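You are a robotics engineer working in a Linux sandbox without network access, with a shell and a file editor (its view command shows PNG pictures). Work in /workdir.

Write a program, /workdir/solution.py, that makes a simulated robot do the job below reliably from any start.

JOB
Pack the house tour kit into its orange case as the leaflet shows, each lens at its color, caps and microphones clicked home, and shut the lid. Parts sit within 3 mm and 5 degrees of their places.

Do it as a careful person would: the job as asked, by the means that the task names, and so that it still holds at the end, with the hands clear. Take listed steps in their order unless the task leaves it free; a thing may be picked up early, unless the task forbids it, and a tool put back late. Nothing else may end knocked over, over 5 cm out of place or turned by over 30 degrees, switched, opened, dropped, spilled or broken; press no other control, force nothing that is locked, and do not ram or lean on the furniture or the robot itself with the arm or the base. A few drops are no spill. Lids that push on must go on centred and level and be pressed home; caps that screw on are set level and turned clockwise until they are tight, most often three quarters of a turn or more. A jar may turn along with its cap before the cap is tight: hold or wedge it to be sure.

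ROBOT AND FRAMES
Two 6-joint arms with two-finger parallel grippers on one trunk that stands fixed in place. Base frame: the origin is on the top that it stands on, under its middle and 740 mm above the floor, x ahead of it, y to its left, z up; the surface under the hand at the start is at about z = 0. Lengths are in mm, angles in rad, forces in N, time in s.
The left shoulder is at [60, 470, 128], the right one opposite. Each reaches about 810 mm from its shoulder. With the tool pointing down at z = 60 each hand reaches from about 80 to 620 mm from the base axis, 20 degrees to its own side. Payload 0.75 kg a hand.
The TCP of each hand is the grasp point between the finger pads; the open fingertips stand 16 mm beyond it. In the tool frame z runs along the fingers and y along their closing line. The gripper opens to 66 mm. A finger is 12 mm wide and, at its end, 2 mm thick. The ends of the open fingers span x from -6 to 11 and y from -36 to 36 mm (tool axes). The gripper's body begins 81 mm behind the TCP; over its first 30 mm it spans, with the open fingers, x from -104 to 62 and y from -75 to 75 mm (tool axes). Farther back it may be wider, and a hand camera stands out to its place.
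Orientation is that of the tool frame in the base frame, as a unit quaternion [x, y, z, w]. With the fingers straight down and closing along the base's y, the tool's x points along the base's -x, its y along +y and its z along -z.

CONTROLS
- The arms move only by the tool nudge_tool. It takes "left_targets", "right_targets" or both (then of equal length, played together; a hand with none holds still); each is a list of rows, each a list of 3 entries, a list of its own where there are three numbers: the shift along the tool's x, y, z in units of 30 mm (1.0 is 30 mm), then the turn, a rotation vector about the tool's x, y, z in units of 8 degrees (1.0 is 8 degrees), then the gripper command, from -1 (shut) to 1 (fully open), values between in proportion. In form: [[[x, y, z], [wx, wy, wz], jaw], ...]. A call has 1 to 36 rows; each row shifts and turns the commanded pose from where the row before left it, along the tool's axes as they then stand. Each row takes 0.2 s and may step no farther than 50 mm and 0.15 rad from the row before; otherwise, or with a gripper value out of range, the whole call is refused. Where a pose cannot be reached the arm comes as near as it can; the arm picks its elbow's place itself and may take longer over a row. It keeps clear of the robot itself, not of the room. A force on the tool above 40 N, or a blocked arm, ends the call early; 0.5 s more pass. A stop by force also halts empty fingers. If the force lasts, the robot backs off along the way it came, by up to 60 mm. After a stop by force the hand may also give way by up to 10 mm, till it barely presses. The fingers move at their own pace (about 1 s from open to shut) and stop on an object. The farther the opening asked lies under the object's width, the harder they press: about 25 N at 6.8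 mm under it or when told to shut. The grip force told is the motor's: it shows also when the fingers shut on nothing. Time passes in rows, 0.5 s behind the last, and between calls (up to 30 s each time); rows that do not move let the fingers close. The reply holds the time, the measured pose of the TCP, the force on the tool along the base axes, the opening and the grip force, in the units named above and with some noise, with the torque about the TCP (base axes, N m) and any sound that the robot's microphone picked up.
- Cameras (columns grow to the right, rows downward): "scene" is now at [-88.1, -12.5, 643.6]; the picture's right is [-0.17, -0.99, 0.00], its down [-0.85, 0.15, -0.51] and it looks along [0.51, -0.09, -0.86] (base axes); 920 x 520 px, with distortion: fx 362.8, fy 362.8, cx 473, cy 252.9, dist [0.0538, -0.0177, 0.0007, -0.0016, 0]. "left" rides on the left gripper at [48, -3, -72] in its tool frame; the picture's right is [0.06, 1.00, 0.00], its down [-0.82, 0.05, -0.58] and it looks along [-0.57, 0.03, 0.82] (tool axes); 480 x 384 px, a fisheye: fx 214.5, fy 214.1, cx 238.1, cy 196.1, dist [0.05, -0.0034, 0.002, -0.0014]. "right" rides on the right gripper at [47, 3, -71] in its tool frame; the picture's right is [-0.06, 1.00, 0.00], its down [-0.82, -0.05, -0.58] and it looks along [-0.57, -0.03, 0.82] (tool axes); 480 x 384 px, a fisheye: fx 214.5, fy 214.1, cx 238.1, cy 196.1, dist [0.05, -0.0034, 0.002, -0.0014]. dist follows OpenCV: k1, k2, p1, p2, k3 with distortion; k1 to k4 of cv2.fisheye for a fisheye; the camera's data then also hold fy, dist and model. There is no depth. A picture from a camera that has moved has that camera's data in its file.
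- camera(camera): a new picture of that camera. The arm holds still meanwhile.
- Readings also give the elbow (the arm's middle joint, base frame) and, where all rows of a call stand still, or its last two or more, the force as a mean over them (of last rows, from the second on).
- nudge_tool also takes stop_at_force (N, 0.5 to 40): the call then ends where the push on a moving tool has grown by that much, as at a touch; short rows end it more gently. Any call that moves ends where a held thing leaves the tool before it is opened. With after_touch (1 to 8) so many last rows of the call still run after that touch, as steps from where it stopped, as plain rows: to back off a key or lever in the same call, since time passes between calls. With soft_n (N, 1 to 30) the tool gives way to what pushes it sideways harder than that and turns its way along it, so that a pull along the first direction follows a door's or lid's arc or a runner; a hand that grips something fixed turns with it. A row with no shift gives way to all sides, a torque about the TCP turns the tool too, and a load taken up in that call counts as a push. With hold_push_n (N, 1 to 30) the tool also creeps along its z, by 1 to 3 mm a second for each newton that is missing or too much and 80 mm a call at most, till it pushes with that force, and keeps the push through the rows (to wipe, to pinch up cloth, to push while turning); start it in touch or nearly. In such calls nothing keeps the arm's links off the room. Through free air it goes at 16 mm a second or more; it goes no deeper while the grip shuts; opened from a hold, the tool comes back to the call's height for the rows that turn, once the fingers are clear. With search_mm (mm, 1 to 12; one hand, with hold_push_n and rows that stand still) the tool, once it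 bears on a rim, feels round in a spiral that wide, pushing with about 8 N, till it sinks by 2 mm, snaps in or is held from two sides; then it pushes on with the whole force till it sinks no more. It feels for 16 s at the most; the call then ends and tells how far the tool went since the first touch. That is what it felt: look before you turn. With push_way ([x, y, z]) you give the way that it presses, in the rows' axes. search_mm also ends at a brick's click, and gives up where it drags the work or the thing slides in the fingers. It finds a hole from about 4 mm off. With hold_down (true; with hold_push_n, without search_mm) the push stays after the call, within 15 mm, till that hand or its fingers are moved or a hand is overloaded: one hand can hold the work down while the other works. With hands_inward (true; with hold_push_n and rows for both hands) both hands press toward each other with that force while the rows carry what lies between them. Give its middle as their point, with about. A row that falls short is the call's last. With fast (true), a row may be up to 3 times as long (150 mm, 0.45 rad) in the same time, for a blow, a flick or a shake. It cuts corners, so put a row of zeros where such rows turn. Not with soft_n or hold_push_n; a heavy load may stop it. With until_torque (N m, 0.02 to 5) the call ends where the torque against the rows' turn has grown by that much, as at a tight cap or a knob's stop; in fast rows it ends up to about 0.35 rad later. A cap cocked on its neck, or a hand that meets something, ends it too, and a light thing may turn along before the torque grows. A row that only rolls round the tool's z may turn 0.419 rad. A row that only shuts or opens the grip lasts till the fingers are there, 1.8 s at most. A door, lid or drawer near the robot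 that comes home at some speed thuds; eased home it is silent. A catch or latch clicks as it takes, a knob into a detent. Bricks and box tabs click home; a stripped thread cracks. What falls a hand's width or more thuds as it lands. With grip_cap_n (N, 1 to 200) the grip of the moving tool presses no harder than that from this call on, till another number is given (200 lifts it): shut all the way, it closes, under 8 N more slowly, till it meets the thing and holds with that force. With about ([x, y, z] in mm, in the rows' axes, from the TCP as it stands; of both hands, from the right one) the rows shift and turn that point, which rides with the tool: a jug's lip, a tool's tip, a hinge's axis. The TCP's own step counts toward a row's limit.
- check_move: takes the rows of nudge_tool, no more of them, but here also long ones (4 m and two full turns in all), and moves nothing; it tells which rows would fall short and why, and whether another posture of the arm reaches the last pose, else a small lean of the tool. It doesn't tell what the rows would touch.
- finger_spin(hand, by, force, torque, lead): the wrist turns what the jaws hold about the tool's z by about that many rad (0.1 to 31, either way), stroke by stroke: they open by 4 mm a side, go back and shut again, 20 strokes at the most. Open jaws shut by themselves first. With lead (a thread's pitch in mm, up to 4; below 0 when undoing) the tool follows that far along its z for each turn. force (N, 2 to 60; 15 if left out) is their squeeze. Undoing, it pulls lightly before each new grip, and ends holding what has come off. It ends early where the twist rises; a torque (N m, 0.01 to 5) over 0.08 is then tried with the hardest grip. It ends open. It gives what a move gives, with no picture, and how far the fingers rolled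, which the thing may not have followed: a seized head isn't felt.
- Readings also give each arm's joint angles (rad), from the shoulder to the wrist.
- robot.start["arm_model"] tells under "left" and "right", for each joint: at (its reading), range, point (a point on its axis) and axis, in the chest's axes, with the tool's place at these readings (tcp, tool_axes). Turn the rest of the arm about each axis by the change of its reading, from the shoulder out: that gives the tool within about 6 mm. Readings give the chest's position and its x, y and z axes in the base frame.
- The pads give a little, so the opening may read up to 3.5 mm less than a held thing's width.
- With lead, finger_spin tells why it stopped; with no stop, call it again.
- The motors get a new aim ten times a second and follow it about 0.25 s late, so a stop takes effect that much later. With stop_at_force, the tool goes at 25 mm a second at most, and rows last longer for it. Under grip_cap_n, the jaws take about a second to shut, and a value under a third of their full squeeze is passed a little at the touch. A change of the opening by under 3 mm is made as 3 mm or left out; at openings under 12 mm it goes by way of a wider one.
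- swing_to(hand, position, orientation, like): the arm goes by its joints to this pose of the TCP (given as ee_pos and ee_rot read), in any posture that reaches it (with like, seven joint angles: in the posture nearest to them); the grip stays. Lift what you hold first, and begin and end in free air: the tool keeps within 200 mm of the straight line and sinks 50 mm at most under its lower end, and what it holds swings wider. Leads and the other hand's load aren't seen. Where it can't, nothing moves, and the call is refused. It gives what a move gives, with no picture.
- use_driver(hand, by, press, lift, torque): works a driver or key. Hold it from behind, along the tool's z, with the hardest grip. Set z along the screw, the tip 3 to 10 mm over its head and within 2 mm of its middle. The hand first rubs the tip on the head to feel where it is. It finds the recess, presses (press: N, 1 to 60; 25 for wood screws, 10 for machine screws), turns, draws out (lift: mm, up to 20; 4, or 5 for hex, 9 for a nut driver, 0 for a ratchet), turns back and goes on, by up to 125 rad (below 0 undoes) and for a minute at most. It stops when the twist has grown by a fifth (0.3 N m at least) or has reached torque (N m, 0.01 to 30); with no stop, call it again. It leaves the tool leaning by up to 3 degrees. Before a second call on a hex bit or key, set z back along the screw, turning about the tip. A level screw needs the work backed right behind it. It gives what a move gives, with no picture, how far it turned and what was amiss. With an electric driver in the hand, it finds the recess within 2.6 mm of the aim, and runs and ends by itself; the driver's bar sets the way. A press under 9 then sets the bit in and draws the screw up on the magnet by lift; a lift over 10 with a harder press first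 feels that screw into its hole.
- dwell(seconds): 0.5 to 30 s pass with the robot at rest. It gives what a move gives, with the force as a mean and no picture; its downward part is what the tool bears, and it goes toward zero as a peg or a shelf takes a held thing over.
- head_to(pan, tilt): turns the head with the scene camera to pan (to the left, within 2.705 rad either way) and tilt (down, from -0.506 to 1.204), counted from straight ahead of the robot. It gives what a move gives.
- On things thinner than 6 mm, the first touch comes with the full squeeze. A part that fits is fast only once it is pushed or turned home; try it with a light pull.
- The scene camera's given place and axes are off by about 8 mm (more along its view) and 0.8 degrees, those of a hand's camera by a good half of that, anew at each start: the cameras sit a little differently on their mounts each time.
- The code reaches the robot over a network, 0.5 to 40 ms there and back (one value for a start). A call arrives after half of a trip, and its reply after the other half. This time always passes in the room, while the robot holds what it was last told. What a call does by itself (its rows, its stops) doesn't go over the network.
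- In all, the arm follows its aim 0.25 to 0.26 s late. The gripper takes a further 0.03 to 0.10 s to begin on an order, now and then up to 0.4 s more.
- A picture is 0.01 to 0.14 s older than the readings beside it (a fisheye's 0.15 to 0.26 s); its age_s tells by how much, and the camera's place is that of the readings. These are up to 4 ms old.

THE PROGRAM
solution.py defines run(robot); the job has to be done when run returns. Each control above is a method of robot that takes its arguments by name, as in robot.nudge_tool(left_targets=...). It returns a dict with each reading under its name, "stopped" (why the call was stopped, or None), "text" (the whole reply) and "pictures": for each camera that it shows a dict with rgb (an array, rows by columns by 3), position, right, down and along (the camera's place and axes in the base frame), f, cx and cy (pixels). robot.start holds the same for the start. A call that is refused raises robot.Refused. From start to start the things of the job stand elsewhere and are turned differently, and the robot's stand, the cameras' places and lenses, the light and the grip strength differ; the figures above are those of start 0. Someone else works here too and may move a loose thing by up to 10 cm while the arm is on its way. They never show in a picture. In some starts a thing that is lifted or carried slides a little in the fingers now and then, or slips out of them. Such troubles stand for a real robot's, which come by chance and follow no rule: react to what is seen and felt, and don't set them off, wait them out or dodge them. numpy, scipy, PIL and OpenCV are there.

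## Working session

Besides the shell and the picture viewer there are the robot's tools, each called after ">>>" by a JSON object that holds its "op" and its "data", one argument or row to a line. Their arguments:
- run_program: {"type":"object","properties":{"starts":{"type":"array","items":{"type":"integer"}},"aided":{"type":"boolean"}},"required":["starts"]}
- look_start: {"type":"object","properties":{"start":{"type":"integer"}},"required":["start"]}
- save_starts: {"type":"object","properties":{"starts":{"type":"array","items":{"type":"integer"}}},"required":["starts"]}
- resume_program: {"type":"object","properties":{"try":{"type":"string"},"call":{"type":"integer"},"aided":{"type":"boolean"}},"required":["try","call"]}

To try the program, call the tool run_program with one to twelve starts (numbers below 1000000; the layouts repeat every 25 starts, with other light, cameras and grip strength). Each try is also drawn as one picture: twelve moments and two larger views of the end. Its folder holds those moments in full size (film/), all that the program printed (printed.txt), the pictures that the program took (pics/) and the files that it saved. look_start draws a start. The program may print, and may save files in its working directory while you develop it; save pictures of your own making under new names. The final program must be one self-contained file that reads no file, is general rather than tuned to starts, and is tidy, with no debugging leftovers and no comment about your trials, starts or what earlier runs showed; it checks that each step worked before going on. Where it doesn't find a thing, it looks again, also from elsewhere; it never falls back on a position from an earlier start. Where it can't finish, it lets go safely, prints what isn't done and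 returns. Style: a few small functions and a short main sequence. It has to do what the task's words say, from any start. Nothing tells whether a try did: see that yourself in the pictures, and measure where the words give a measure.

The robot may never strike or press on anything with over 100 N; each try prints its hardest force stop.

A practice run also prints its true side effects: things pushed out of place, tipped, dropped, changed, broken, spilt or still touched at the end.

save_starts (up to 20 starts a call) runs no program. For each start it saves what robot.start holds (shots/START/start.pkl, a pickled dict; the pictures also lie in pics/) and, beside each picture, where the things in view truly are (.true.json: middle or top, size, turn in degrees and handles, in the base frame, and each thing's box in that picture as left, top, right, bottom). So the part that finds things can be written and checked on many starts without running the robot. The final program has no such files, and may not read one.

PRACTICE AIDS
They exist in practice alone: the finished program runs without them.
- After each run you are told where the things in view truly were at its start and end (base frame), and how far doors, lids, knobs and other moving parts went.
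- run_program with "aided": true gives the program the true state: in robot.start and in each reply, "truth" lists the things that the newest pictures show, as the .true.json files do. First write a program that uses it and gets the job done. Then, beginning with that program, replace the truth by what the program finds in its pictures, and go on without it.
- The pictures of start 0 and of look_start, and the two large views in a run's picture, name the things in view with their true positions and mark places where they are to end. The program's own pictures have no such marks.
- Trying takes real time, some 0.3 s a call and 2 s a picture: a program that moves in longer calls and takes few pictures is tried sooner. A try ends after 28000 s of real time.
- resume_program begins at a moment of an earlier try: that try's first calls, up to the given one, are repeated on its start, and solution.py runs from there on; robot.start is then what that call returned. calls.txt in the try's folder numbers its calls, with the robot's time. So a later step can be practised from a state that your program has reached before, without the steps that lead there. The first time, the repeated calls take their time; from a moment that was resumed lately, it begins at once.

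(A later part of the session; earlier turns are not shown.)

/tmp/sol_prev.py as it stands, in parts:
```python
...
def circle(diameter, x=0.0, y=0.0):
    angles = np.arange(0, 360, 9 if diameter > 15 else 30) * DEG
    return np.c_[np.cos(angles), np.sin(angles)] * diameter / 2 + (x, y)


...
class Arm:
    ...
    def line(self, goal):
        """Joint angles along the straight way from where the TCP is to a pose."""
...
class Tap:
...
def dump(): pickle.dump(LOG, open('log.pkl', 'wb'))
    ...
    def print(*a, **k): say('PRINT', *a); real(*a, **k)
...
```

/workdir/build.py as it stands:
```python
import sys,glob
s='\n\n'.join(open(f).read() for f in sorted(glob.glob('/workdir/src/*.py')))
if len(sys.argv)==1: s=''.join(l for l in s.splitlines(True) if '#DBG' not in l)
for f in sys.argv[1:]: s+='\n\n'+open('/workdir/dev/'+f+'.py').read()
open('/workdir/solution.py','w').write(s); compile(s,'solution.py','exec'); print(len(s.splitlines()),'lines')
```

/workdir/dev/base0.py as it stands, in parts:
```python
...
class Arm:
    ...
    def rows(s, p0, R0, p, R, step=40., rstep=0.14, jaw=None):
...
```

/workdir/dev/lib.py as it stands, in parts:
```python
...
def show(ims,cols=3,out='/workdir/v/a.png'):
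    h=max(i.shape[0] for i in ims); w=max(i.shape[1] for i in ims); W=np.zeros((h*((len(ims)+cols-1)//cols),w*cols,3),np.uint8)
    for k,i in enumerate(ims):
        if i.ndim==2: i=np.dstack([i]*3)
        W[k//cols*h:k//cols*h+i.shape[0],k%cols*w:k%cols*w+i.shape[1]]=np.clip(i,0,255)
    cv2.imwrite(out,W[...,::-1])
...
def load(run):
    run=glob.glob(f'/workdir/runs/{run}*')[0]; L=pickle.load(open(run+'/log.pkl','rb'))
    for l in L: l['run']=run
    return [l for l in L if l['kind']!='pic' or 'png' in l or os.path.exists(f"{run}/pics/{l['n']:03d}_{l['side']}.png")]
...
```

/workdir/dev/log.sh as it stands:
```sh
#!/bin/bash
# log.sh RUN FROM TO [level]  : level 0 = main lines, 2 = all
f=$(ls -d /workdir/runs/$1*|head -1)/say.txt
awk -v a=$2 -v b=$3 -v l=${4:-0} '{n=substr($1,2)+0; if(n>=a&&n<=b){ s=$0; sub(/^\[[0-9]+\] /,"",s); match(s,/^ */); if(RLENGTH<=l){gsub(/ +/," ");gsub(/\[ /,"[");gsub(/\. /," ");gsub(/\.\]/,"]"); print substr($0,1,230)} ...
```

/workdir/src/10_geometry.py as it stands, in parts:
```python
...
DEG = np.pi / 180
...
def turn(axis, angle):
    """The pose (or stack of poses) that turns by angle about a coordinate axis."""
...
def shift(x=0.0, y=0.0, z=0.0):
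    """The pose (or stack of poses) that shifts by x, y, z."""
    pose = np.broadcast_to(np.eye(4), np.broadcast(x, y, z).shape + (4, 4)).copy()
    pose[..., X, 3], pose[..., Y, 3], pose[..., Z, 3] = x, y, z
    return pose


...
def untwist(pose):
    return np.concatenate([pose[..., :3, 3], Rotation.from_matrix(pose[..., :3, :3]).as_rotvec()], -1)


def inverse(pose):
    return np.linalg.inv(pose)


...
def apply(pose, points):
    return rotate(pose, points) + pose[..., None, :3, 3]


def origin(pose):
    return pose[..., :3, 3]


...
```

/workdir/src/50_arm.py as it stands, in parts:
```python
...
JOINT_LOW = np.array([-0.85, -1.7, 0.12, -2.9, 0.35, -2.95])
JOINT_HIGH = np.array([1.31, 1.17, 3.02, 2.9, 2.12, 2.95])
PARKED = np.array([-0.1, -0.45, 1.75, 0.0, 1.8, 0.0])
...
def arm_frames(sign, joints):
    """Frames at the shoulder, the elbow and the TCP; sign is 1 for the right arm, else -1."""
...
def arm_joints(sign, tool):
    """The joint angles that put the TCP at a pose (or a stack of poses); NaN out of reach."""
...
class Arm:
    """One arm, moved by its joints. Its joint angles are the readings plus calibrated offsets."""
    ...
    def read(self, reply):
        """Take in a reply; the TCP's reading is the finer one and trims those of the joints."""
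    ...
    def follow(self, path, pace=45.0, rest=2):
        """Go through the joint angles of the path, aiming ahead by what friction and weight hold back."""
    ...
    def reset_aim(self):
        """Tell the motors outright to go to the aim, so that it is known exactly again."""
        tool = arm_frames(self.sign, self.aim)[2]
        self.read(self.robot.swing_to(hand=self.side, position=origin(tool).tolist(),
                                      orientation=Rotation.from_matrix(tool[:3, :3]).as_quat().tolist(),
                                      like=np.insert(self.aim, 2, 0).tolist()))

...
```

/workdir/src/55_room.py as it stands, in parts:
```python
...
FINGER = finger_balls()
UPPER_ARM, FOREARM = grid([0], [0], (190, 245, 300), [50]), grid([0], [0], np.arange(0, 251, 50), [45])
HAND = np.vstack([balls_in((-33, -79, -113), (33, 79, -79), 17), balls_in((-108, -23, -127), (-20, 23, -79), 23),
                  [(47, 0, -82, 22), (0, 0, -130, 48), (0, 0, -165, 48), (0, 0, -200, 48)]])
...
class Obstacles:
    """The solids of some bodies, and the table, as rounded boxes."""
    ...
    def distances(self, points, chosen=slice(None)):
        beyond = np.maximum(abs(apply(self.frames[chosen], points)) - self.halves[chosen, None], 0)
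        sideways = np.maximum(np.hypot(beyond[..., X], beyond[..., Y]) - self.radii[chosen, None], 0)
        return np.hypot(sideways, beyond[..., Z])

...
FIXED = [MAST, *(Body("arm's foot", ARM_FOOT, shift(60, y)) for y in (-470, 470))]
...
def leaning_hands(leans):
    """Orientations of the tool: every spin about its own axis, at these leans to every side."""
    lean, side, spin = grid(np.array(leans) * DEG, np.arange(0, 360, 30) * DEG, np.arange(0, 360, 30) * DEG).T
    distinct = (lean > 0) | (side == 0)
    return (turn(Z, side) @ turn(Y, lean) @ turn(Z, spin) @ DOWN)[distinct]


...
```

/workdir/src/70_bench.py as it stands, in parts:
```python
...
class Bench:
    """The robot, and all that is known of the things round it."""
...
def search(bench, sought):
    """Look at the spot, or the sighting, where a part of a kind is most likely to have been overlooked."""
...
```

```bash
cd /workdir
for s in 102 110 112 107; do echo == $s; grep -n "MOVE micro" runs/022_start$s/say.txt | head -3; done; n=$(grep "MOVE micro" runs/022_start102/say.txt | head -1 | sed 's/\[\([0-9]*\)\].*/\1/'); dev/log.sh 022_start102 $n $((n+45)) 3
```

```text
== 102
528:[536] MOVE microphone right 23.8 via 30 755.0
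545:[556] MOVE microphone right 23.8 via 30 789.0
562:[576] MOVE microphone right 23.8 via 30 824.3
== 110
548:[531] MOVE microphone right 23.8 via 30 784.9
562:[550] MOVE microphone right 13.8 packs 0 811.8
641:[614] MOVE microphone right 23.8 via 30 890.9
== 112
813:[752] MOVE microphone right 27.8 via 45 1048.9
830:[772] MOVE microphone right 27.8 via 45 1100.9
847:[792] MOVE microphone right 27.8 via 45 1157.1
== 107
549:[542] MOVE microphone right 23.8 via 0 778.8
565:[563] MOVE microphone right 23.8 via 45 804.9
583:[586] MOVE microphone right 13.8 packs 0 834.2
[536] stock 2 [('microphone', 0.92, 'E 4 3 -0 y3')]
[536] inspected microphone 0.95 E 4 2 -0 y1
[536] MOVE microphone right 23.8 via 30 755.0
[539] examine 0.86 0.77 2.2 E 3 4 -0 y0
[540] home [2.4 -0.6 22.9]
[541] home [-1.7 0.2 22 ]
[542] home [-3.7 -1.3 21.6]
[543] home [-4.5 -2.1 20.7]
[544] home [-7.2 -4.1 19.8]
[545] home [-7.4 -5.6 20.5]
[546] home [-7.8 -6.1 19.6]
[547] sink 4.5 [-0.1 -0 -0.1] -0.5 right hand out of reach, approached as far as the arm can: row 1 (row 1: the arm would meet the robot's body; short by 5.0 mm and 0.0 rad)
[548] sink 9.0 [-0.2 -0.1 -0.2] -0.5 right hand out of reach, approached as far as the arm can: row 1 (row 1: the arm would meet the robot's body; short by 5.0 mm and 0.0 rad)
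[549] sink 13.5 [-0.3 -0.1 -0.3] -0.4 right hand out of reach, approached as far as the arm can: row 1 (row 1: the arm would meet the robot's body; short by 4.0 mm and 0.0 rad)
[550] sink 18.0 [-0.4 -0.1 -0.3] 0.4 right hand out of reach, approached as far as the arm can: row 1 (row 1: the arm would meet the robot's body; short by 6.0 mm and 0.0 rad)
[550] grip 23.8 0 [-9.8 7.9 32.5 -1.1 1 0.1]
[552] PRINT Setback: the grip missed the microphone.
[556] stock 2 [('microphone', 0.84, 'E 4 3 -0 y3')]
[556] inspected microphone 0.95 E 3 3 -0 y1
[556] MOVE microphone right 23.8 via 30 789.0
[559] examine 0.9 0.6 1.5 E 3 4 -0 y-0
[560] home [-27.3 -18 4.9]
[561] home [-27.6 -18.1 4.9]
[562] home [-24.6 -17.4 6.8]
[563] home [-23.2 -18.6 6.6]
[564] home [-22 -18.2 7.2]
[565] home [-20.3 -18.7 7.5]
[566] home [-18.8 -20.3 7.8]
[567] sink 4.5 [-0.1 -0 -0.1] 0.0 right hand out of reach, approached as far as the arm can: row 1 (row 1: the arm would meet the robot's body; short by 5.0 mm and 0.017 rad)
[568] sink 9.0 [-0.2 -0.1 -0.1] -1.1 right hand out of reach, approached as far as the arm can: row 1 (row 1: the arm would meet the robot's body; short by 4.0 mm and 0.017 rad)
[569] sink 13.5 [-0.3 -0.1 -0.2] -1.2 right hand out of reach, approached as far as the arm can: row 1 (row 1: the arm would meet the robot's body; short by 5.0 mm and 0.017 rad)
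[570] sink 18.0 [-0.3 -0.1 -0.2] -0.5 right hand out of reach, approached as far as the arm can: row 1 (row 1: the arm would meet the robot's body; short by 6.0 mm and 0.017 rad)
[570] grip 23.8 0 [6.5 26.3 22.6 -12.7 19.3 30.8]
[572] PRINT Setback: the grip missed the microphone.
[576] stock 2 [('microphone', 0.84, 'E 4 3 -0 y3')]
[576] inspected microphone 0.95 E 3 3 -0 y-0
[576] MOVE microphone right 23.8 via 30 824.3
[579] examine 0.85 0.54 0.7 E 3 3 -0 y-1
[580] home [-15.6 -22.9 -0.3]
[581] home [-15.9 -22.9 -0.4]
```

```bash
cd /workdir && cat > /tmp/t.py <<'EOF'
exec(open('/workdir/dev/all.py').read())
import re
for r in sorted(glob.glob('/workdir/runs/022*')):
    L=load(r.split('/')[-1]); last=-9; out=[]
    for l in L:
        if l['kind']=='call' and 'out of reach' in l['reply']['text']:
            t=l['reply']['text']; m=re.search(r'(left|right) hand out of reach.*',t); side=m.group(1); q=np.delete(l['reply'][side+'_joint angles'],2)
            if l['n']-last>3:
                sg=1 if side=='right' else -1; a=Arm.__new__(Arm); a.sign=sg; G=Obstacles(FIXED); G0=G.gaps
                fr=arm_frames(sg,q[None]); 
                def g(fr,B):
                    c=apply(fr[0],B[:,:3]); d=G.distances(c)-B[:,3]; i=np.unravel_index(d.argmin(),d.shape); return f'{d.min():.0f}(s{i[0]})'
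                print(r[-3:],l['n'],side,np.round(q,2),'tcp',origin(fr[2])[0].round(),'fore',g(fr[1],FOREARM),'hand',g(fr[2],HAND),'fing',g(fr[2],FINGER),re.search(r'\(row \d+: (.*?)[;)]',m.group(0)).group(1))
            last=l['n']
EOF
python3 /tmp/t.py
```

```text
102 540 right [ 0.52 -0.6   2.82  0.57  0.73  1.74] tcp [ 171. -324.   48.] fore 63(s4) hand 14(s4) fing 79(s3) the arm would meet the robot's body
102 547 right [ 0.52 -0.63  2.84  0.55  0.76  1.77] tcp [ 161. -330.   45.] fore 61(s4) hand 5(s4) fing 68(s3) the arm would meet the robot's body
102 558 right [ 0.82 -0.39  2.66  0.13  0.93  1.78] tcp [ 154. -338.   37.] fore 88(s4) hand 15(s4) fing 57(s3) the arm would meet the robot's body
102 567 right [ 0.77 -0.43  2.68  0.14  0.9   1.74] tcp [ 162. -341.   39.] fore 86(s4) hand 13(s4) fing 61(s3) the arm would meet the robot's body
102 578 right [ 0.69 -0.48  2.74  0.25  0.8   1.31] tcp [ 163. -338.   33.] fore 72(s4) hand 7(s4) fing 66(s3) the arm would meet the robot's body
102 592 right [ 0.72 -0.45  2.75  0.14  0.76  1.15] tcp [ 172. -347.   27.] fore 70(s4) hand 6(s4) fing 64(s3) the arm would meet the robot's body
102 640 right [ 0.77 -0.4   2.75  0.05  0.7   1.04] tcp [ 178. -346.   19.] fore 67(s4) hand 14(s4) fing 65(s3) the arm would meet the robot's body
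107 627 right [-0.45 -0.12  2.64  0.75  1.21 -2.61] tcp [ 232. -411.   52.] fore 83(s4) hand 26(s4) fing 66(s3) the arm would meet the robot's body
107 634 right [-0.45 -0.11  2.65  0.77  1.21 -2.62] tcp [ 231. -409.   52.] fore 80(s4) hand 24(s4) fing 65(s3) the arm would meet the robot's body
107 645 right [ 0.46 -0.5   2.66  0.09  1.06 -2.81] tcp [ 179. -393.   55.] fore 93(s4) hand -4(s4) fing 39(s4) the arm would meet the robot's body
110 619 right [-0.16 -0.21  2.55  0.27  1.25  0.38] tcp [ 194. -441.   49.] fore 106(s4) hand 40(s4) fing 33(s3) the arm would meet the robot's body
110 636 right [ 0.24 -0.53  2.68 -0.02  1.06  0.56] tcp [ 195. -441.   53.] fore 91(s4) hand 13(s4) fing 33(s3) the arm would meet the robot's body
110 659 right [-0.21 -0.12  2.56  0.34  1.23  0.25] tcp [ 195. -434.   38.] fore 102(s4) hand 43(s4) fing 31(s3) the arm would meet the robot's body
110 663 right [-0.17 -0.2   2.55  0.3   1.29  0.32] tcp [ 193. -437.   54.] fore 108(s4) hand 41(s4) fing 37(s3) the arm would meet the robot's body
110 673 right [-0.04 -0.34  2.47  0.22  1.46  0.39] tcp [ 188. -433.   95.] fore 132(s4) hand 51(s4) fing 53(s4) the arm would meet the robot's body
110 685 right [-0.05 -0.37  2.49  0.23  1.51  0.39] tcp [ 174. -429.  101.] fore 129(s4) hand 47(s4) fing 42(s4) the arm would meet the robot's body
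110 698 right [-0.2   0.08  2.6   0.61  1.93  0.49] tcp [ 130. -375.  148.] fore 90(s4) hand 10(s4) fing 47(s4) the arm would meet the robot's body
112 754 right [ 0.79 -0.23  2.49 -0.34  1.38  1.82] tcp [ 199. -422.   76.] fore 122(s4) hand 38(s4) fing 55(s3) the arm would meet the robot's body
112 763 right [ 0.78 -0.26  2.52 -0.33  1.32  1.53] tcp [ 198. -423.   69.] fore 116(s4) hand 34(s4) fing 48(s3) the arm would meet the robot's body
112 774 right [ 0.66 -0.33  2.58 -0.31  1.21  1.45] tcp [ 202. -432.   59.] fore 104(s4) hand 22(s4) fing 43(s3) the arm would meet the robot's body
112 783 right [ 0.72 -0.31  2.57 -0.24  1.18  1.31] tcp [ 197. -410.   55.] fore 107(s4) hand 28(s4) fing 43(s3) the arm would meet the robot's body
112 796 right [ 1.18  0.05  2.5  -0.62  1.41  3.06] tcp [ 215. -395.   60.] fore 114(s4) hand 53(s4) fing 76(s3) joint 6 at its end (1 is at the shoulder
112 816 right [ 0.6  -0.33  2.54 -0.26  1.32  1.27] tcp [ 194. -438.   73.] fore 115(s4) hand 35(s4) fing 46(s3) the arm would meet the robot's body
112 825 right [ 0.6  -0.31  2.52 -0.2   1.31  1.08] tcp [ 191. -426.   70.] fore 118(s4) hand 42(s4) fing 44(s3) the arm would meet the robot's body
112 836 right [ 0.79 -0.27  2.58 -0.37  1.21  1.47] tcp [ 202. -422.   54.] fore 101(s4) hand 24(s4) fing 42(s3) the arm would meet the robot's body
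112 845 right [ 0.86 -0.24  2.56 -0.3   1.18  1.34] tcp [ 193. -399.   48.] fore 106(s4) hand 32(s4) fing 41(s3) the arm would meet the robot's body
112 858 right [ 1.12  0.06  2.49 -0.58  1.4   3.06] tcp [ 214. -401.   54.] fore 116(s4) hand 57(s4) fing 70(s3) joint 6 at its end (1 is at the shoulder
112 881 right [ 0.72 -0.29  2.55 -0.34  1.25  2.57] tcp [ 204. -427.   63.] fore 109(s4) hand 29(s4) fing 54(s3) the arm would meet the robot's body
112 894 right [ 0.78 -0.19  2.56 -0.37  1.18  2.66] tcp [ 209. -417.   45.] fore 105(s4) hand 38(s4) fing 54(s3) the arm would meet the robot's body
113 101 right [ 0.47 -0.45  2.76  1.27  0.56  1.34] tcp [ 234. -267.   82.] fore 66(s4) hand 54(s4) fing 143(s3) the arm would meet the robot's body
113 108 right [ 0.47 -0.5   2.77  1.12  0.57  1.52] tcp [ 226. -276.   83.] fore 68(s4) hand 46(s4) fing 133(s4) the arm would meet the robot's body
113 119 right [ 0.49 -0.45  2.76  1.12  0.6   1.39] tcp [ 218. -271.   74.] fore 67(s4) hand 53(s4) fing 133(s3) the arm would meet the robot's body
```

```bash
cd /workdir && grep -rn "check_move" dev/*.py | head -3; cat dev/x6.py; cat > dev/x7.py <<'EOF'
def _run(robot):
    b = Bench(robot); rng = np.random.default_rng(int(abs(robot.start['left_ee_pos'][0] * 1000 + robot.start['right_ee_pos'][1] * 77 + robot.start['left_wrist_force'][0] * 1e5)))
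    for arm in b.arms:
        arm.follow([arm.joints - (0, 0.35, 0, 0, 0, 0), PARKED], rest=0); arm.reset_aim()
    out = []; t0 = time.time()
    for arm, waist in ((b.arms[1], 0.3), (b.arms[0], 0.3)):
        q0 = np.array([waist, -0.15, 1.95, 0, 1.35, 0]); arm.follow([q0]); arm.reset_aim(); start = arm.aim.copy(); H = leaning_hands((0, 10, 20, 30, 40, 50, 60))
        for k in range(260 if arm.sign > 0 else 60):
            while True:
                if k % 4: r, a = rng.uniform(70, 200), rng.uniform(-0.9, 1.5); p = (60 + r * np.cos(a), arm.sign * (-470 + r * np.sin(a)), rng.uniform(15, 110))
                else: r, a = rng.uniform(10, 90), rng.uniform(-3, 3); p = (r * np.cos(a), r * np.sin(a), rng.uniform(15, 110))
                T = shift(*p) @ H[rng.integers(len(H))] @ turn(Z, rng.uniform(-.3, .3)); q = arm_joints(arm.sign, T)
                if (q > JOINT_LOW - (0.3, 0, 0, 0, 0, 0)).all() and (q < JOINT_HIGH + (0.3, 0, 0, 0, 0, 0)).all(): break
            u = np.r_[np.linspace(0, 0.4, 7)[:-1], np.linspace(0.4, 1, 31)]; Q = start + u[:, None] * (q - start); Ts = arm_frames(arm.sign, Q)[2]; S = untwist(inverse(Ts[:-1]) @ Ts[1:])
            try: text = robot.check_move(**{arm.side + '_targets': [[(s[:3] / 30).tolist(), (s[3:] / (8 * DEG)).tolist(), 1.0 if k % 2 else -0.2] for s in S]})['text']
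            except robot.Refused as e: text = 'REFUSED ' + str(e)
            out.append((arm.sign, Q, k % 2, text))
        arm.follow([PARKED])
    pickle.dump(out, open('guard.pkl', 'wb'))
EOF
python3 build.py hooks x7
```

```text
def _run(robot):
    bench = Bench(robot); get_ready(bench); persist(bench, shut_lid, tries=2); say(extra(bench.arms[0].heard[-300:]))
    bench.arms[0].look(); bench.arms[1].look(); bench.overview()
1848 lines
```

>>> {"op": "run_program", "data": {
  "starts": [7,3,4,6,13,19],
  "aided": true
}}

```text
start 7: the program ran to its end; ended at 26 s after 330 calls; force stops 0; side effects: none; picture: runs/023_start7/film.png
truly, at the start (base frame, mm): orange kit case middle [345.0, 24.0, 18.0], turned -89.0 degrees; blue lens middle [76.0, 257.0, 17.0], turned 142.0 degrees; green lens middle [158.0, 310.0, 15.0], turned -98.0 degrees; red lens middle [115.0, 121.0, 21.0], turned 171.0 degrees; microphone charger middle [338.0, -425.0, 13.0], turned -55.0 degrees; camera battery middle [487.0, -295.0, 20.0], turned -2.0 degrees; camera battery middle [212.0, -108.0, 20.0], turned -155.0 degrees; video light middle [249.0, -210.0, 21.0], turned -178.0 degrees; tour camera middle [325.0, -258.0, 21.0], turned -6.0 degrees; folded tripod middle [399.0, 384.0, 14.0], turned 85.0 degrees; lens cap middle [265.0, 220.0, 6.0], turned 173.0 degrees; lens cap middle [341.0, 288.0, 6.0], turned -72.0 degrees; lens cap middle [255.0, 389.0, 6.0], turned 15.0 degrees; clip microphone middle [132.0, -299.0, 7.0], turned -93.0 degrees; clip microphone middle [219.0, -400.0, 7.0], turned 100.0 degrees; kit case lid middle [484.0, 26.0, 122.0], turned to 105.0 degrees (shut 0.0, open 105.0)
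truly, at the end (base frame, mm): orange kit case middle [345.0, 24.0, 18.0], turned -89.0 degrees; blue lens middle [76.0, 257.0, 17.0], turned 142.0 degrees; green lens middle [158.0, 310.0, 15.0], turned -98.0 degrees; red lens middle [115.0, 121.0, 21.0], turned 171.0 degrees; microphone charger middle [338.0, -425.0, 13.0], turned -55.0 degrees; camera battery middle [487.0, -295.0, 20.0], turned -2.0 degrees; camera battery middle [212.0, -108.0, 20.0], turned -155.0 degrees; video light middle [249.0, -210.0, 21.0], turned -178.0 degrees; tour camera middle [325.0, -258.0, 21.0], turned -6.0 degrees; folded tripod middle [399.0, 384.0, 14.0], turned 85.0 degrees; lens cap middle [265.0, 220.0, 6.0], turned 173.0 degrees; lens cap middle [341.0, 288.0, 6.0], turned -72.0 degrees; lens cap middle [255.0, 389.0, 6.0], turned 15.0 degrees; clip microphone middle [132.0, -299.0, 7.0], turned -93.0 degrees; clip microphone middle [219.0, -400.0, 7.0], turned 100.0 degrees; leaflet middle [604.0, 307.0, 133.0], turned -90.0 degrees
truly, parts that move: kit case lid turns from 0 (shut) to 105 (open) degrees: 105 at the start, 105 to 105 on the way, 105 at the end
330 calls 26 s 148 real 1 cpu

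start 3: the program ran to its end; ended at 25 s after 330 calls; force stops 0; side effects: none; picture: runs/023_start3/film.png
truly, at the start (base frame, mm): orange kit case middle [393.0, 11.0, 18.0], turned -10.0 degrees; blue lens middle [237.0, 244.0, 17.0], turned -138.0 degrees; green lens middle [385.0, 347.0, 15.0], turned 39.0 degrees; red lens middle [163.0, 105.0, 21.0], turned -164.0 degrees; microphone charger middle [358.0, -254.0, 13.0], turned 87.0 degrees; camera battery middle [100.0, -151.0, 20.0], turned 134.0 degrees; camera battery middle [194.0, -135.0, 20.0], turned -136.0 degrees; video light middle [552.0, -162.0, 21.0], turned 142.0 degrees; tour camera middle [400.0, -398.0, 21.0], turned 28.0 degrees; folded tripod middle [424.0, 220.0, 14.0], turned -59.0 degrees; lens cap middle [282.0, 172.0, 6.0], turned -90.0 degrees; lens cap middle [343.0, 218.0, 6.0], turned -101.0 degrees; lens cap middle [207.0, 357.0, 6.0], turned 11.0 degrees; clip microphone middle [184.0, -203.0, 7.0], turned -10.0 degrees; clip microphone middle [132.0, -230.0, 7.0], turned -31.0 degrees; kit case lid middle [417.0, 148.0, 122.0], turned to 105.0 degrees (shut 0.0, open 105.0)
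truly, at the end (base frame, mm): orange kit case middle [393.0, 11.0, 18.0], turned -10.0 degrees; blue lens middle [237.0, 244.0, 17.0], turned -138.0 degrees; green lens middle [385.0, 347.0, 15.0], turned 39.0 degrees; red lens middle [163.0, 105.0, 21.0], turned -164.0 degrees; microphone charger middle [358.0, -254.0, 13.0], turned 87.0 degrees; camera battery middle [100.0, -151.0, 20.0], turned 134.0 degrees; camera battery middle [194.0, -135.0, 20.0], turned -136.0 degrees; video light middle [552.0, -162.0, 21.0], turned 142.0 degrees; tour camera middle [400.0, -398.0, 21.0], turned 28.0 degrees; folded tripod middle [424.0, 220.0, 14.0], turned -59.0 degrees; lens cap middle [282.0, 172.0, 6.0], turned -90.0 degrees; lens cap middle [343.0, 218.0, 6.0], turned -101.0 degrees; lens cap middle [207.0, 357.0, 6.0], turned 11.0 degrees; clip microphone middle [184.0, -203.0, 7.0], turned -10.0 degrees; clip microphone middle [132.0, -230.0, 7.0], turned -31.0 degrees; leaflet middle [603.0, 368.0, 133.0], turned -92.0 degrees
truly, parts that move: kit case lid turns from 0 (shut) to 105 (open) degrees: 105 at the start, 105 to 105 on the way, 105 at the end
330 calls 25 s 150 real 1 cpu

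start 4: the program ran to its end; ended at 23 s after 330 calls; force stops 0; side effects: none; picture: runs/023_start4/film.png
truly, at the start (base frame, mm): orange kit case middle [206.0, 29.0, 18.0], turned -80.0 degrees; blue lens middle [163.0, 222.0, 17.0], turned -100.0 degrees; green lens middle [205.0, 414.0, 15.0], turned -97.0 degrees; red lens middle [20.0, 106.0, 21.0], turned -176.0 degrees; microphone charger middle [284.0, -369.0, 13.0], turned 14.0 degrees; camera battery middle [201.0, -304.0, 20.0], turned -144.0 degrees; camera battery middle [171.0, -191.0, 20.0], turned 47.0 degrees; video light middle [505.0, -188.0, 21.0], turned -147.0 degrees; tour camera middle [382.0, -106.0, 21.0], turned -74.0 degrees; folded tripod middle [373.0, 395.0, 14.0], turned 88.0 degrees; lens cap middle [396.0, 151.0, 6.0], turned 58.0 degrees; lens cap middle [231.0, 328.0, 6.0], turned 16.0 degrees; lens cap middle [274.0, 471.0, 6.0], turned 44.0 degrees; clip microphone middle [379.0, -240.0, 7.0], turned 10.0 degrees; clip microphone middle [74.0, -339.0, 7.0], turned 5.0 degrees; kit case lid middle [343.0, 52.0, 122.0], turned to 105.0 degrees (shut 0.0, open 105.0)
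truly, at the end (base frame, mm): orange kit case middle [206.0, 29.0, 18.0], turned -80.0 degrees; blue lens middle [163.0, 222.0, 17.0], turned -100.0 degrees; green lens middle [205.0, 414.0, 15.0], turned -97.0 degrees; red lens middle [20.0, 106.0, 21.0], turned -176.0 degrees; microphone charger middle [284.0, -369.0, 13.0], turned 14.0 degrees; camera battery middle [201.0, -304.0, 20.0], turned -144.0 degrees; camera battery middle [171.0, -191.0, 20.0], turned 47.0 degrees; video light middle [505.0, -188.0, 21.0], turned -147.0 degrees; tour camera middle [382.0, -106.0, 21.0], turned -74.0 degrees; folded tripod middle [373.0, 395.0, 14.0], turned 88.0 degrees; lens cap middle [396.0, 151.0, 6.0], turned 58.0 degrees; lens cap middle [231.0, 328.0, 6.0], turned 16.0 degrees; lens cap middle [274.0, 471.0, 6.0], turned 44.0 degrees; clip microphone middle [379.0, -240.0, 7.0], turned 10.0 degrees; clip microphone middle [74.0, -339.0, 7.0], turned 5.0 degrees; leaflet middle [547.0, 396.0, 133.0], turned -91.0 degrees
truly, parts that move: kit case lid turns from 0 (shut) to 105 (open) degrees: 105 at the start, 105 to 105 on the way, 105 at the end
330 calls 23 s 151 real 1 cpu

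start 6: the program ran to its end; ended at 23 s after 330 calls; force stops 0; side effects: none; picture: runs/023_start6/film.png
truly, at the start (base frame, mm): orange kit case middle [320.0, 40.0, 18.0], turned -90.0 degrees; blue lens middle [140.0, 321.0, 17.0], turned -12.0 degrees; green lens middle [222.0, 443.0, 15.0], turned 0.0 degrees; red lens middle [148.0, 131.0, 21.0], turned 111.0 degrees; microphone charger middle [195.0, -196.0, 13.0], turned -11.0 degrees; camera battery middle [549.0, -284.0, 20.0], turned -85.0 degrees; camera battery middle [462.0, -145.0, 20.0], turned -81.0 degrees; video light middle [376.0, -168.0, 21.0], turned -118.0 degrees; tour camera middle [425.0, -276.0, 21.0], turned 80.0 degrees; folded tripod middle [432.0, 306.0, 14.0], turned 87.0 degrees; lens cap middle [204.0, 267.0, 6.0], turned -92.0 degrees; lens cap middle [342.0, 266.0, 6.0], turned -164.0 degrees; lens cap middle [321.0, 368.0, 6.0], turned -78.0 degrees; clip microphone middle [279.0, -331.0, 7.0], turned -6.0 degrees; clip microphone middle [226.0, -391.0, 7.0], turned 179.0 degrees; kit case lid middle [459.0, 40.0, 122.0], turned to 105.0 degrees (shut 0.0, open 105.0)
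truly, at the end (base frame, mm): orange kit case middle [320.0, 40.0, 18.0], turned -90.0 degrees; blue lens middle [140.0, 321.0, 17.0], turned -12.0 degrees; green lens middle [222.0, 443.0, 15.0], turned 0.0 degrees; red lens middle [148.0, 131.0, 21.0], turned 111.0 degrees; microphone charger middle [195.0, -196.0, 13.0], turned -11.0 degrees; camera battery middle [549.0, -284.0, 20.0], turned -85.0 degrees; camera battery middle [462.0, -145.0, 20.0], turned -81.0 degrees; video light middle [376.0, -168.0, 21.0], turned -118.0 degrees; tour camera middle [425.0, -276.0, 21.0], turned 80.0 degrees; folded tripod middle [432.0, 306.0, 14.0], turned 87.0 degrees; lens cap middle [204.0, 267.0, 6.0], turned -92.0 degrees; lens cap middle [342.0, 266.0, 6.0], turned -164.0 degrees; lens cap middle [321.0, 368.0, 6.0], turned -78.0 degrees; clip microphone middle [279.0, -331.0, 7.0], turned -6.0 degrees; clip microphone middle [226.0, -391.0, 7.0], turned 179.0 degrees; leaflet middle [589.0, 362.0, 133.0], turned -82.0 degrees
truly, parts that move: kit case lid turns from 0 (shut) to 105 (open) degrees: 105 at the start, 105 to 105 on the way, 105 at the end
330 calls 23 s 143 real 1 cpu

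start 13: the program ran to its end; ended at 29 s after 330 calls; force stops 0; side effects: none; picture: runs/023_start13/film.png
truly, at the start (base frame, mm): orange kit case middle [245.0, -51.0, 18.0], turned -92.0 degrees; blue lens middle [137.0, 193.0, 17.0], turned -146.0 degrees; green lens middle [79.0, 308.0, 15.0], turned 2.0 degrees; red lens middle [147.0, 295.0, 21.0], turned 19.0 degrees; microphone charger middle [224.0, -510.0, 13.0], turned -23.0 degrees; camera battery middle [97.0, -147.0, 20.0], turned 121.0 degrees; camera battery middle [186.0, -274.0, 20.0], turned -116.0 degrees; video light middle [354.0, -333.0, 21.0], turned -38.0 degrees; tour camera middle [272.0, -291.0, 21.0], turned 131.0 degrees; folded tripod middle [327.0, 237.0, 14.0], turned 94.0 degrees; lens cap middle [261.0, 189.0, 6.0], turned -46.0 degrees; lens cap middle [223.0, 279.0, 6.0], turned -30.0 degrees; lens cap middle [226.0, 348.0, 6.0], turned 90.0 degrees; clip microphone middle [-36.0, -253.0, 7.0], turned 174.0 degrees; clip microphone middle [183.0, -430.0, 7.0], turned -163.0 degrees; kit case lid middle [384.0, -56.0, 122.0], turned to 105.0 degrees (shut 0.0, open 105.0)
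truly, at the end (base frame, mm): orange kit case middle [245.0, -51.0, 18.0], turned -92.0 degrees; blue lens middle [137.0, 193.0, 17.0], turned -146.0 degrees; green lens middle [79.0, 308.0, 15.0], turned 2.0 degrees; red lens middle [147.0, 295.0, 21.0], turned 19.0 degrees; microphone charger middle [224.0, -510.0, 13.0], turned -23.0 degrees; camera battery middle [97.0, -147.0, 20.0], turned 121.0 degrees; camera battery middle [186.0, -274.0, 20.0], turned -116.0 degrees; video light middle [354.0, -333.0, 21.0], turned -38.0 degrees; tour camera middle [272.0, -291.0, 21.0], turned 131.0 degrees; folded tripod middle [327.0, 237.0, 14.0], turned 94.0 degrees; lens cap middle [261.0, 189.0, 6.0], turned -46.0 degrees; lens cap middle [223.0, 279.0, 6.0], turned -30.0 degrees; lens cap middle [226.0, 348.0, 6.0], turned 90.0 degrees; clip microphone middle [-36.0, -253.0, 7.0], turned 174.0 degrees; clip microphone middle [183.0, -430.0, 7.0], turned -163.0 degrees; leaflet middle [471.0, 309.0, 133.0], turned -92.0 degrees
truly, parts that move: kit case lid turns from 0 (shut) to 105 (open) degrees: 105 at the start, 105 to 105 on the way, 105 at the end
330 calls 29 s 145 real 1 cpu

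start 19: the program ran to its end; ended at 22 s after 330 calls; force stops 0; side effects: none; picture: runs/023_start19/film.png
truly, at the start (base frame, mm): orange kit case middle [227.0, 94.0, 18.0], turned -4.0 degrees; blue lens middle [115.0, 285.0, 17.0], turned -68.0 degrees; green lens middle [197.0, 274.0, 15.0], turned 144.0 degrees; red lens middle [24.0, 159.0, 21.0], turned 148.0 degrees; microphone charger middle [209.0, -423.0, 13.0], turned -57.0 degrees; camera battery middle [86.0, -330.0, 20.0], turned 10.0 degrees; camera battery middle [241.0, -39.0, 20.0], turned -33.0 degrees; video light middle [150.0, -195.0, 21.0], turned 155.0 degrees; tour camera middle [265.0, -170.0, 21.0], turned -110.0 degrees; folded tripod middle [349.0, 383.0, 14.0], turned 84.0 degrees; lens cap middle [265.0, 247.0, 6.0], turned -54.0 degrees; lens cap middle [346.0, 271.0, 6.0], turned 124.0 degrees; lens cap middle [261.0, 404.0, 6.0], turned -71.0 degrees; clip microphone middle [57.0, -238.0, 7.0], turned 172.0 degrees; clip microphone middle [340.0, -184.0, 7.0], turned 45.0 degrees; kit case lid middle [236.0, 232.0, 122.0], turned to 105.0 degrees (shut 0.0, open 105.0)
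truly, at the end (base frame, mm): orange kit case middle [227.0, 94.0, 18.0], turned -4.0 degrees; blue lens middle [115.0, 285.0, 17.0], turned -68.0 degrees; green lens middle [197.0, 274.0, 15.0], turned 144.0 degrees; red lens middle [24.0, 159.0, 21.0], turned 148.0 degrees; microphone charger middle [209.0, -423.0, 13.0], turned -57.0 degrees; camera battery middle [86.0, -330.0, 20.0], turned 10.0 degrees; camera battery middle [241.0, -39.0, 20.0], turned -33.0 degrees; video light middle [150.0, -195.0, 21.0], turned 155.0 degrees; tour camera middle [265.0, -170.0, 21.0], turned -110.0 degrees; folded tripod middle [349.0, 383.0, 14.0], turned 84.0 degrees; lens cap middle [265.0, 247.0, 6.0], turned -54.0 degrees; lens cap middle [346.0, 271.0, 6.0], turned 124.0 degrees; lens cap middle [261.0, 404.0, 6.0], turned -71.0 degrees; clip microphone middle [57.0, -238.0, 7.0], turned 172.0 degrees; clip microphone middle [340.0, -184.0, 7.0], turned 45.0 degrees; kit case lid middle [236.0, 232.0, 122.0], turned to 105.0 degrees (shut 0.0, open 105.0)
truly, parts that move: kit case lid turns from 0 (shut) to 105 (open) degrees: 105 at the start, 105 to 105 on the way, 105 at the end
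330 calls 22 s 147 real 1 cpu
```

```bash
cd /workdir && cat > dev/g1.py <<'EOF'
exec(open('/workdir/dev/all.py').read())
import re,collections
D=[d for f in sorted(glob.glob('/workdir/runs/023*/guard.pkl')) for d in pickle.load(open(f,'rb'))]
print(len(D))
for d in D[:3]: print(d[3][:600],'\n')
print(collections.Counter(re.sub('[0-9][0-9.]*','#',re.search(r'row \d+: [^;]*',d[3]).group(0) if re.search(r'row \d+: [^;]*',d[3]) else d[3][:60]) for d in D))
EOF
python3 dev/g1.py
```

```text
1920
right hand would fall short: row 28, 29, 30, 31, 32, 33, 34, 35, 36 (row 28: the arm would meet the robot's body; short by 7.0 mm and 0.0 rad; no clear posture reaches the last pose from here) 

right hand would fall short: row 36 (row 36: the arm would meet the robot's body; short by 5.0 mm and 0.052 rad; no clear posture reaches the last pose from here) 

right hand would fall short: row 34, 35, 36 (row 34: the arm would meet the robot's body; short by 4.0 mm and 0.035 rad; no clear posture reaches the last pose from here; it does with the tool turned by [0.122, 0.227, 0.017] rad about the base axes) 

Counter({"row #: the arm would meet the robot's body": 1327, 'every row is in reach': 593})
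```

```bash
cd /workdir && cat > dev/g1.py <<'EOF'
exec(open('/workdir/dev/all.py').read())
import re,collections
D=[d for f in sorted(glob.glob('/workdir/runs/023*/guard.pkl')) for d in pickle.load(open(f,'rb'))]
B=[];FREE=[]
for sg,Q,op,t in D:
    m=re.search(r'\(row (\d+):',t); k=int(m.group(1)) if m else 37
    FREE+=[(sg,q,op) for q in Q[max(k-12,0):k:2][::-1]]
    if m: B.append((sg,(Q[k]+Q[k-1])/2,op,Q[k-1],Q[k]))
if __name__=='__main__':
    import matplotlib; matplotlib.use('Agg'); import matplotlib.pyplot as plt
EOF
python3 -c "import matplotlib" ; cat > /tmp/t.py <<'EOF'
__name__='x'
exec(open('/workdir/dev/g1.py').read())
G=Obstacles(FIXED)
im=np.full((700,1400,3),255,np.uint8); rows=[]
for sg,q,op,_,_ in B:
    u,f,t=arm_frames(sg,q); w=66 if op else 26
    F=np.vstack([FINGER+(0,w/2,0,0),(FINGER+(0,w/2,0,0))*(1,-1,1,1)])
    out=[]
    for fr,Bl in ((f,FOREARM),(t,HAND),(t,F)):
        d=G.distances(apply(fr,Bl[:,:3]))-Bl[:,3]; out+=[d[:3].min(),d[3:].min()]
    rows.append(out+[q[0]])
    p=origin(t); mast=np.hypot(*p[:2])<250
    col=(255,0,0) if op else (0,0,255)
    cv2.circle(im,(int(350-p[1]*sg*-1*.9-250),int(500-p[0])),2,col,-1) 
    if not mast: cv2.circle(im,(int(800+2*np.hypot(p[0]-60,p[1]+470*sg)),int(650-2*p[2])),2,col,-1)
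R=np.array(rows); np.set_printoptions(precision=0)
near=R[:,[0,2,4]].min(1)<R[:,[1,3,5]].min(1)
print('mast',near.sum(),np.percentile(R[near][:,[0,2,4]].min(1),(0,5,25,50,75,95,100)))
print('foot',(~near).sum(),np.percentile(R[~near][:,[1,3,5]].min(1),(0,5,25,50,75,95,100)))
np.set_printoptions(precision=2); print(np.sort(R[:,6])[[0,1,2,5,-6,-3,-2,-1]], np.max([f[1] for f in FREE],0),np.min([f[1] for f in FREE],0))
show([im],1)
EOF
python3 /tmp/t.py
```

```text
mast 459 [ -5.  -0.  10.  27.  61.  90. 115.]
foot 868 [-23. -13.   4.  20.  33.  47. 103.]
[-1.12 -1.09 -1.08 -0.98  1.36  1.38  1.38  1.4 ] [1.54 1.04 2.94 2.03 2.01 2.89] [-1.11 -1.16  0.6  -1.22  0.49 -2.89]Traceback (most recent call last):
  File "<string>", line 1, in <module>
    import matplotlib
ModuleNotFoundError: No module named 'matplotlib'
```

```bash
cd /workdir && cat > /tmp/t.py <<'EOF'
__name__='x'
exec(open('/workdir/dev/g1.py').read())
P=[];Rr=[];S=[]
for sg,q,op in FREE:
    u,f,t=arm_frames(sg,q); w=66 if op else 26
    F=np.vstack([FINGER+(0,w/2,0,0),(FINGER+(0,w/2,0,0))*(1,-1,1,1)])[::4]
    for k,(fr,Bl) in enumerate(((f,FOREARM),(t,HAND),(t,F))):
        c=apply(fr,Bl[:,:3]); P.append(c); Rr.append(Bl[:,3]); S.append(np.full((len(c),2),(sg,k)))
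P=np.vstack(P);Rr=np.concatenate(Rr);S=np.vstack(S); ims=[]
def plot(U,m,c,s=1.3):
    im=np.full((420,480,3),255,np.uint8)
    for k,col in ((0,(200,200,200)),(1,(120,160,255)),(2,(255,120,120))):
        mm=m&(S[:,1]==k)
        for u,r in zip(U[mm],Rr[mm]): cv2.circle(im,(int(240+s*(u[0]-c[0])),int(210-s*(u[1]-c[1]))),int(r*s) if k!=2 else 1,col,-1)
    for g in range(-200,201,50):
        cv2.line(im,(int(240+s*g),0),(int(240+s*g),420),(0,0,0) if g==0 else (0,150,0),1); cv2.line(im,(0,int(210-s*g)),(480,int(210-s*g)),(0,0,0) if g==0 else (0,150,0),1)
    ims.append(im)
for lo,hi in ((0,50),(50,110),(110,200),(200,330)):
    plot(P[:,:2],(P[:,2]>lo)&(P[:,2]<hi),(0,0))
Pm=P*np.c_[np.ones(len(P)),S[:,0],np.ones(len(P))]
for lo,hi in ((0,50),(50,110),(110,200),(200,330)):
    plot(Pm[:,:2],(P[:,2]>lo)&(P[:,2]<hi),(60,-470))
plot(np.c_[np.hypot(Pm[:,0]-60,Pm[:,1]+470),P[:,2]],P[:,0]>-999,(150,150))
plot(np.c_[np.hypot(Pm[:,0],Pm[:,1]),P[:,2]],P[:,0]>-999,(150,150))
show(ims,4)
EOF
python3 /tmp/t.py
```

```text
(no output)
```

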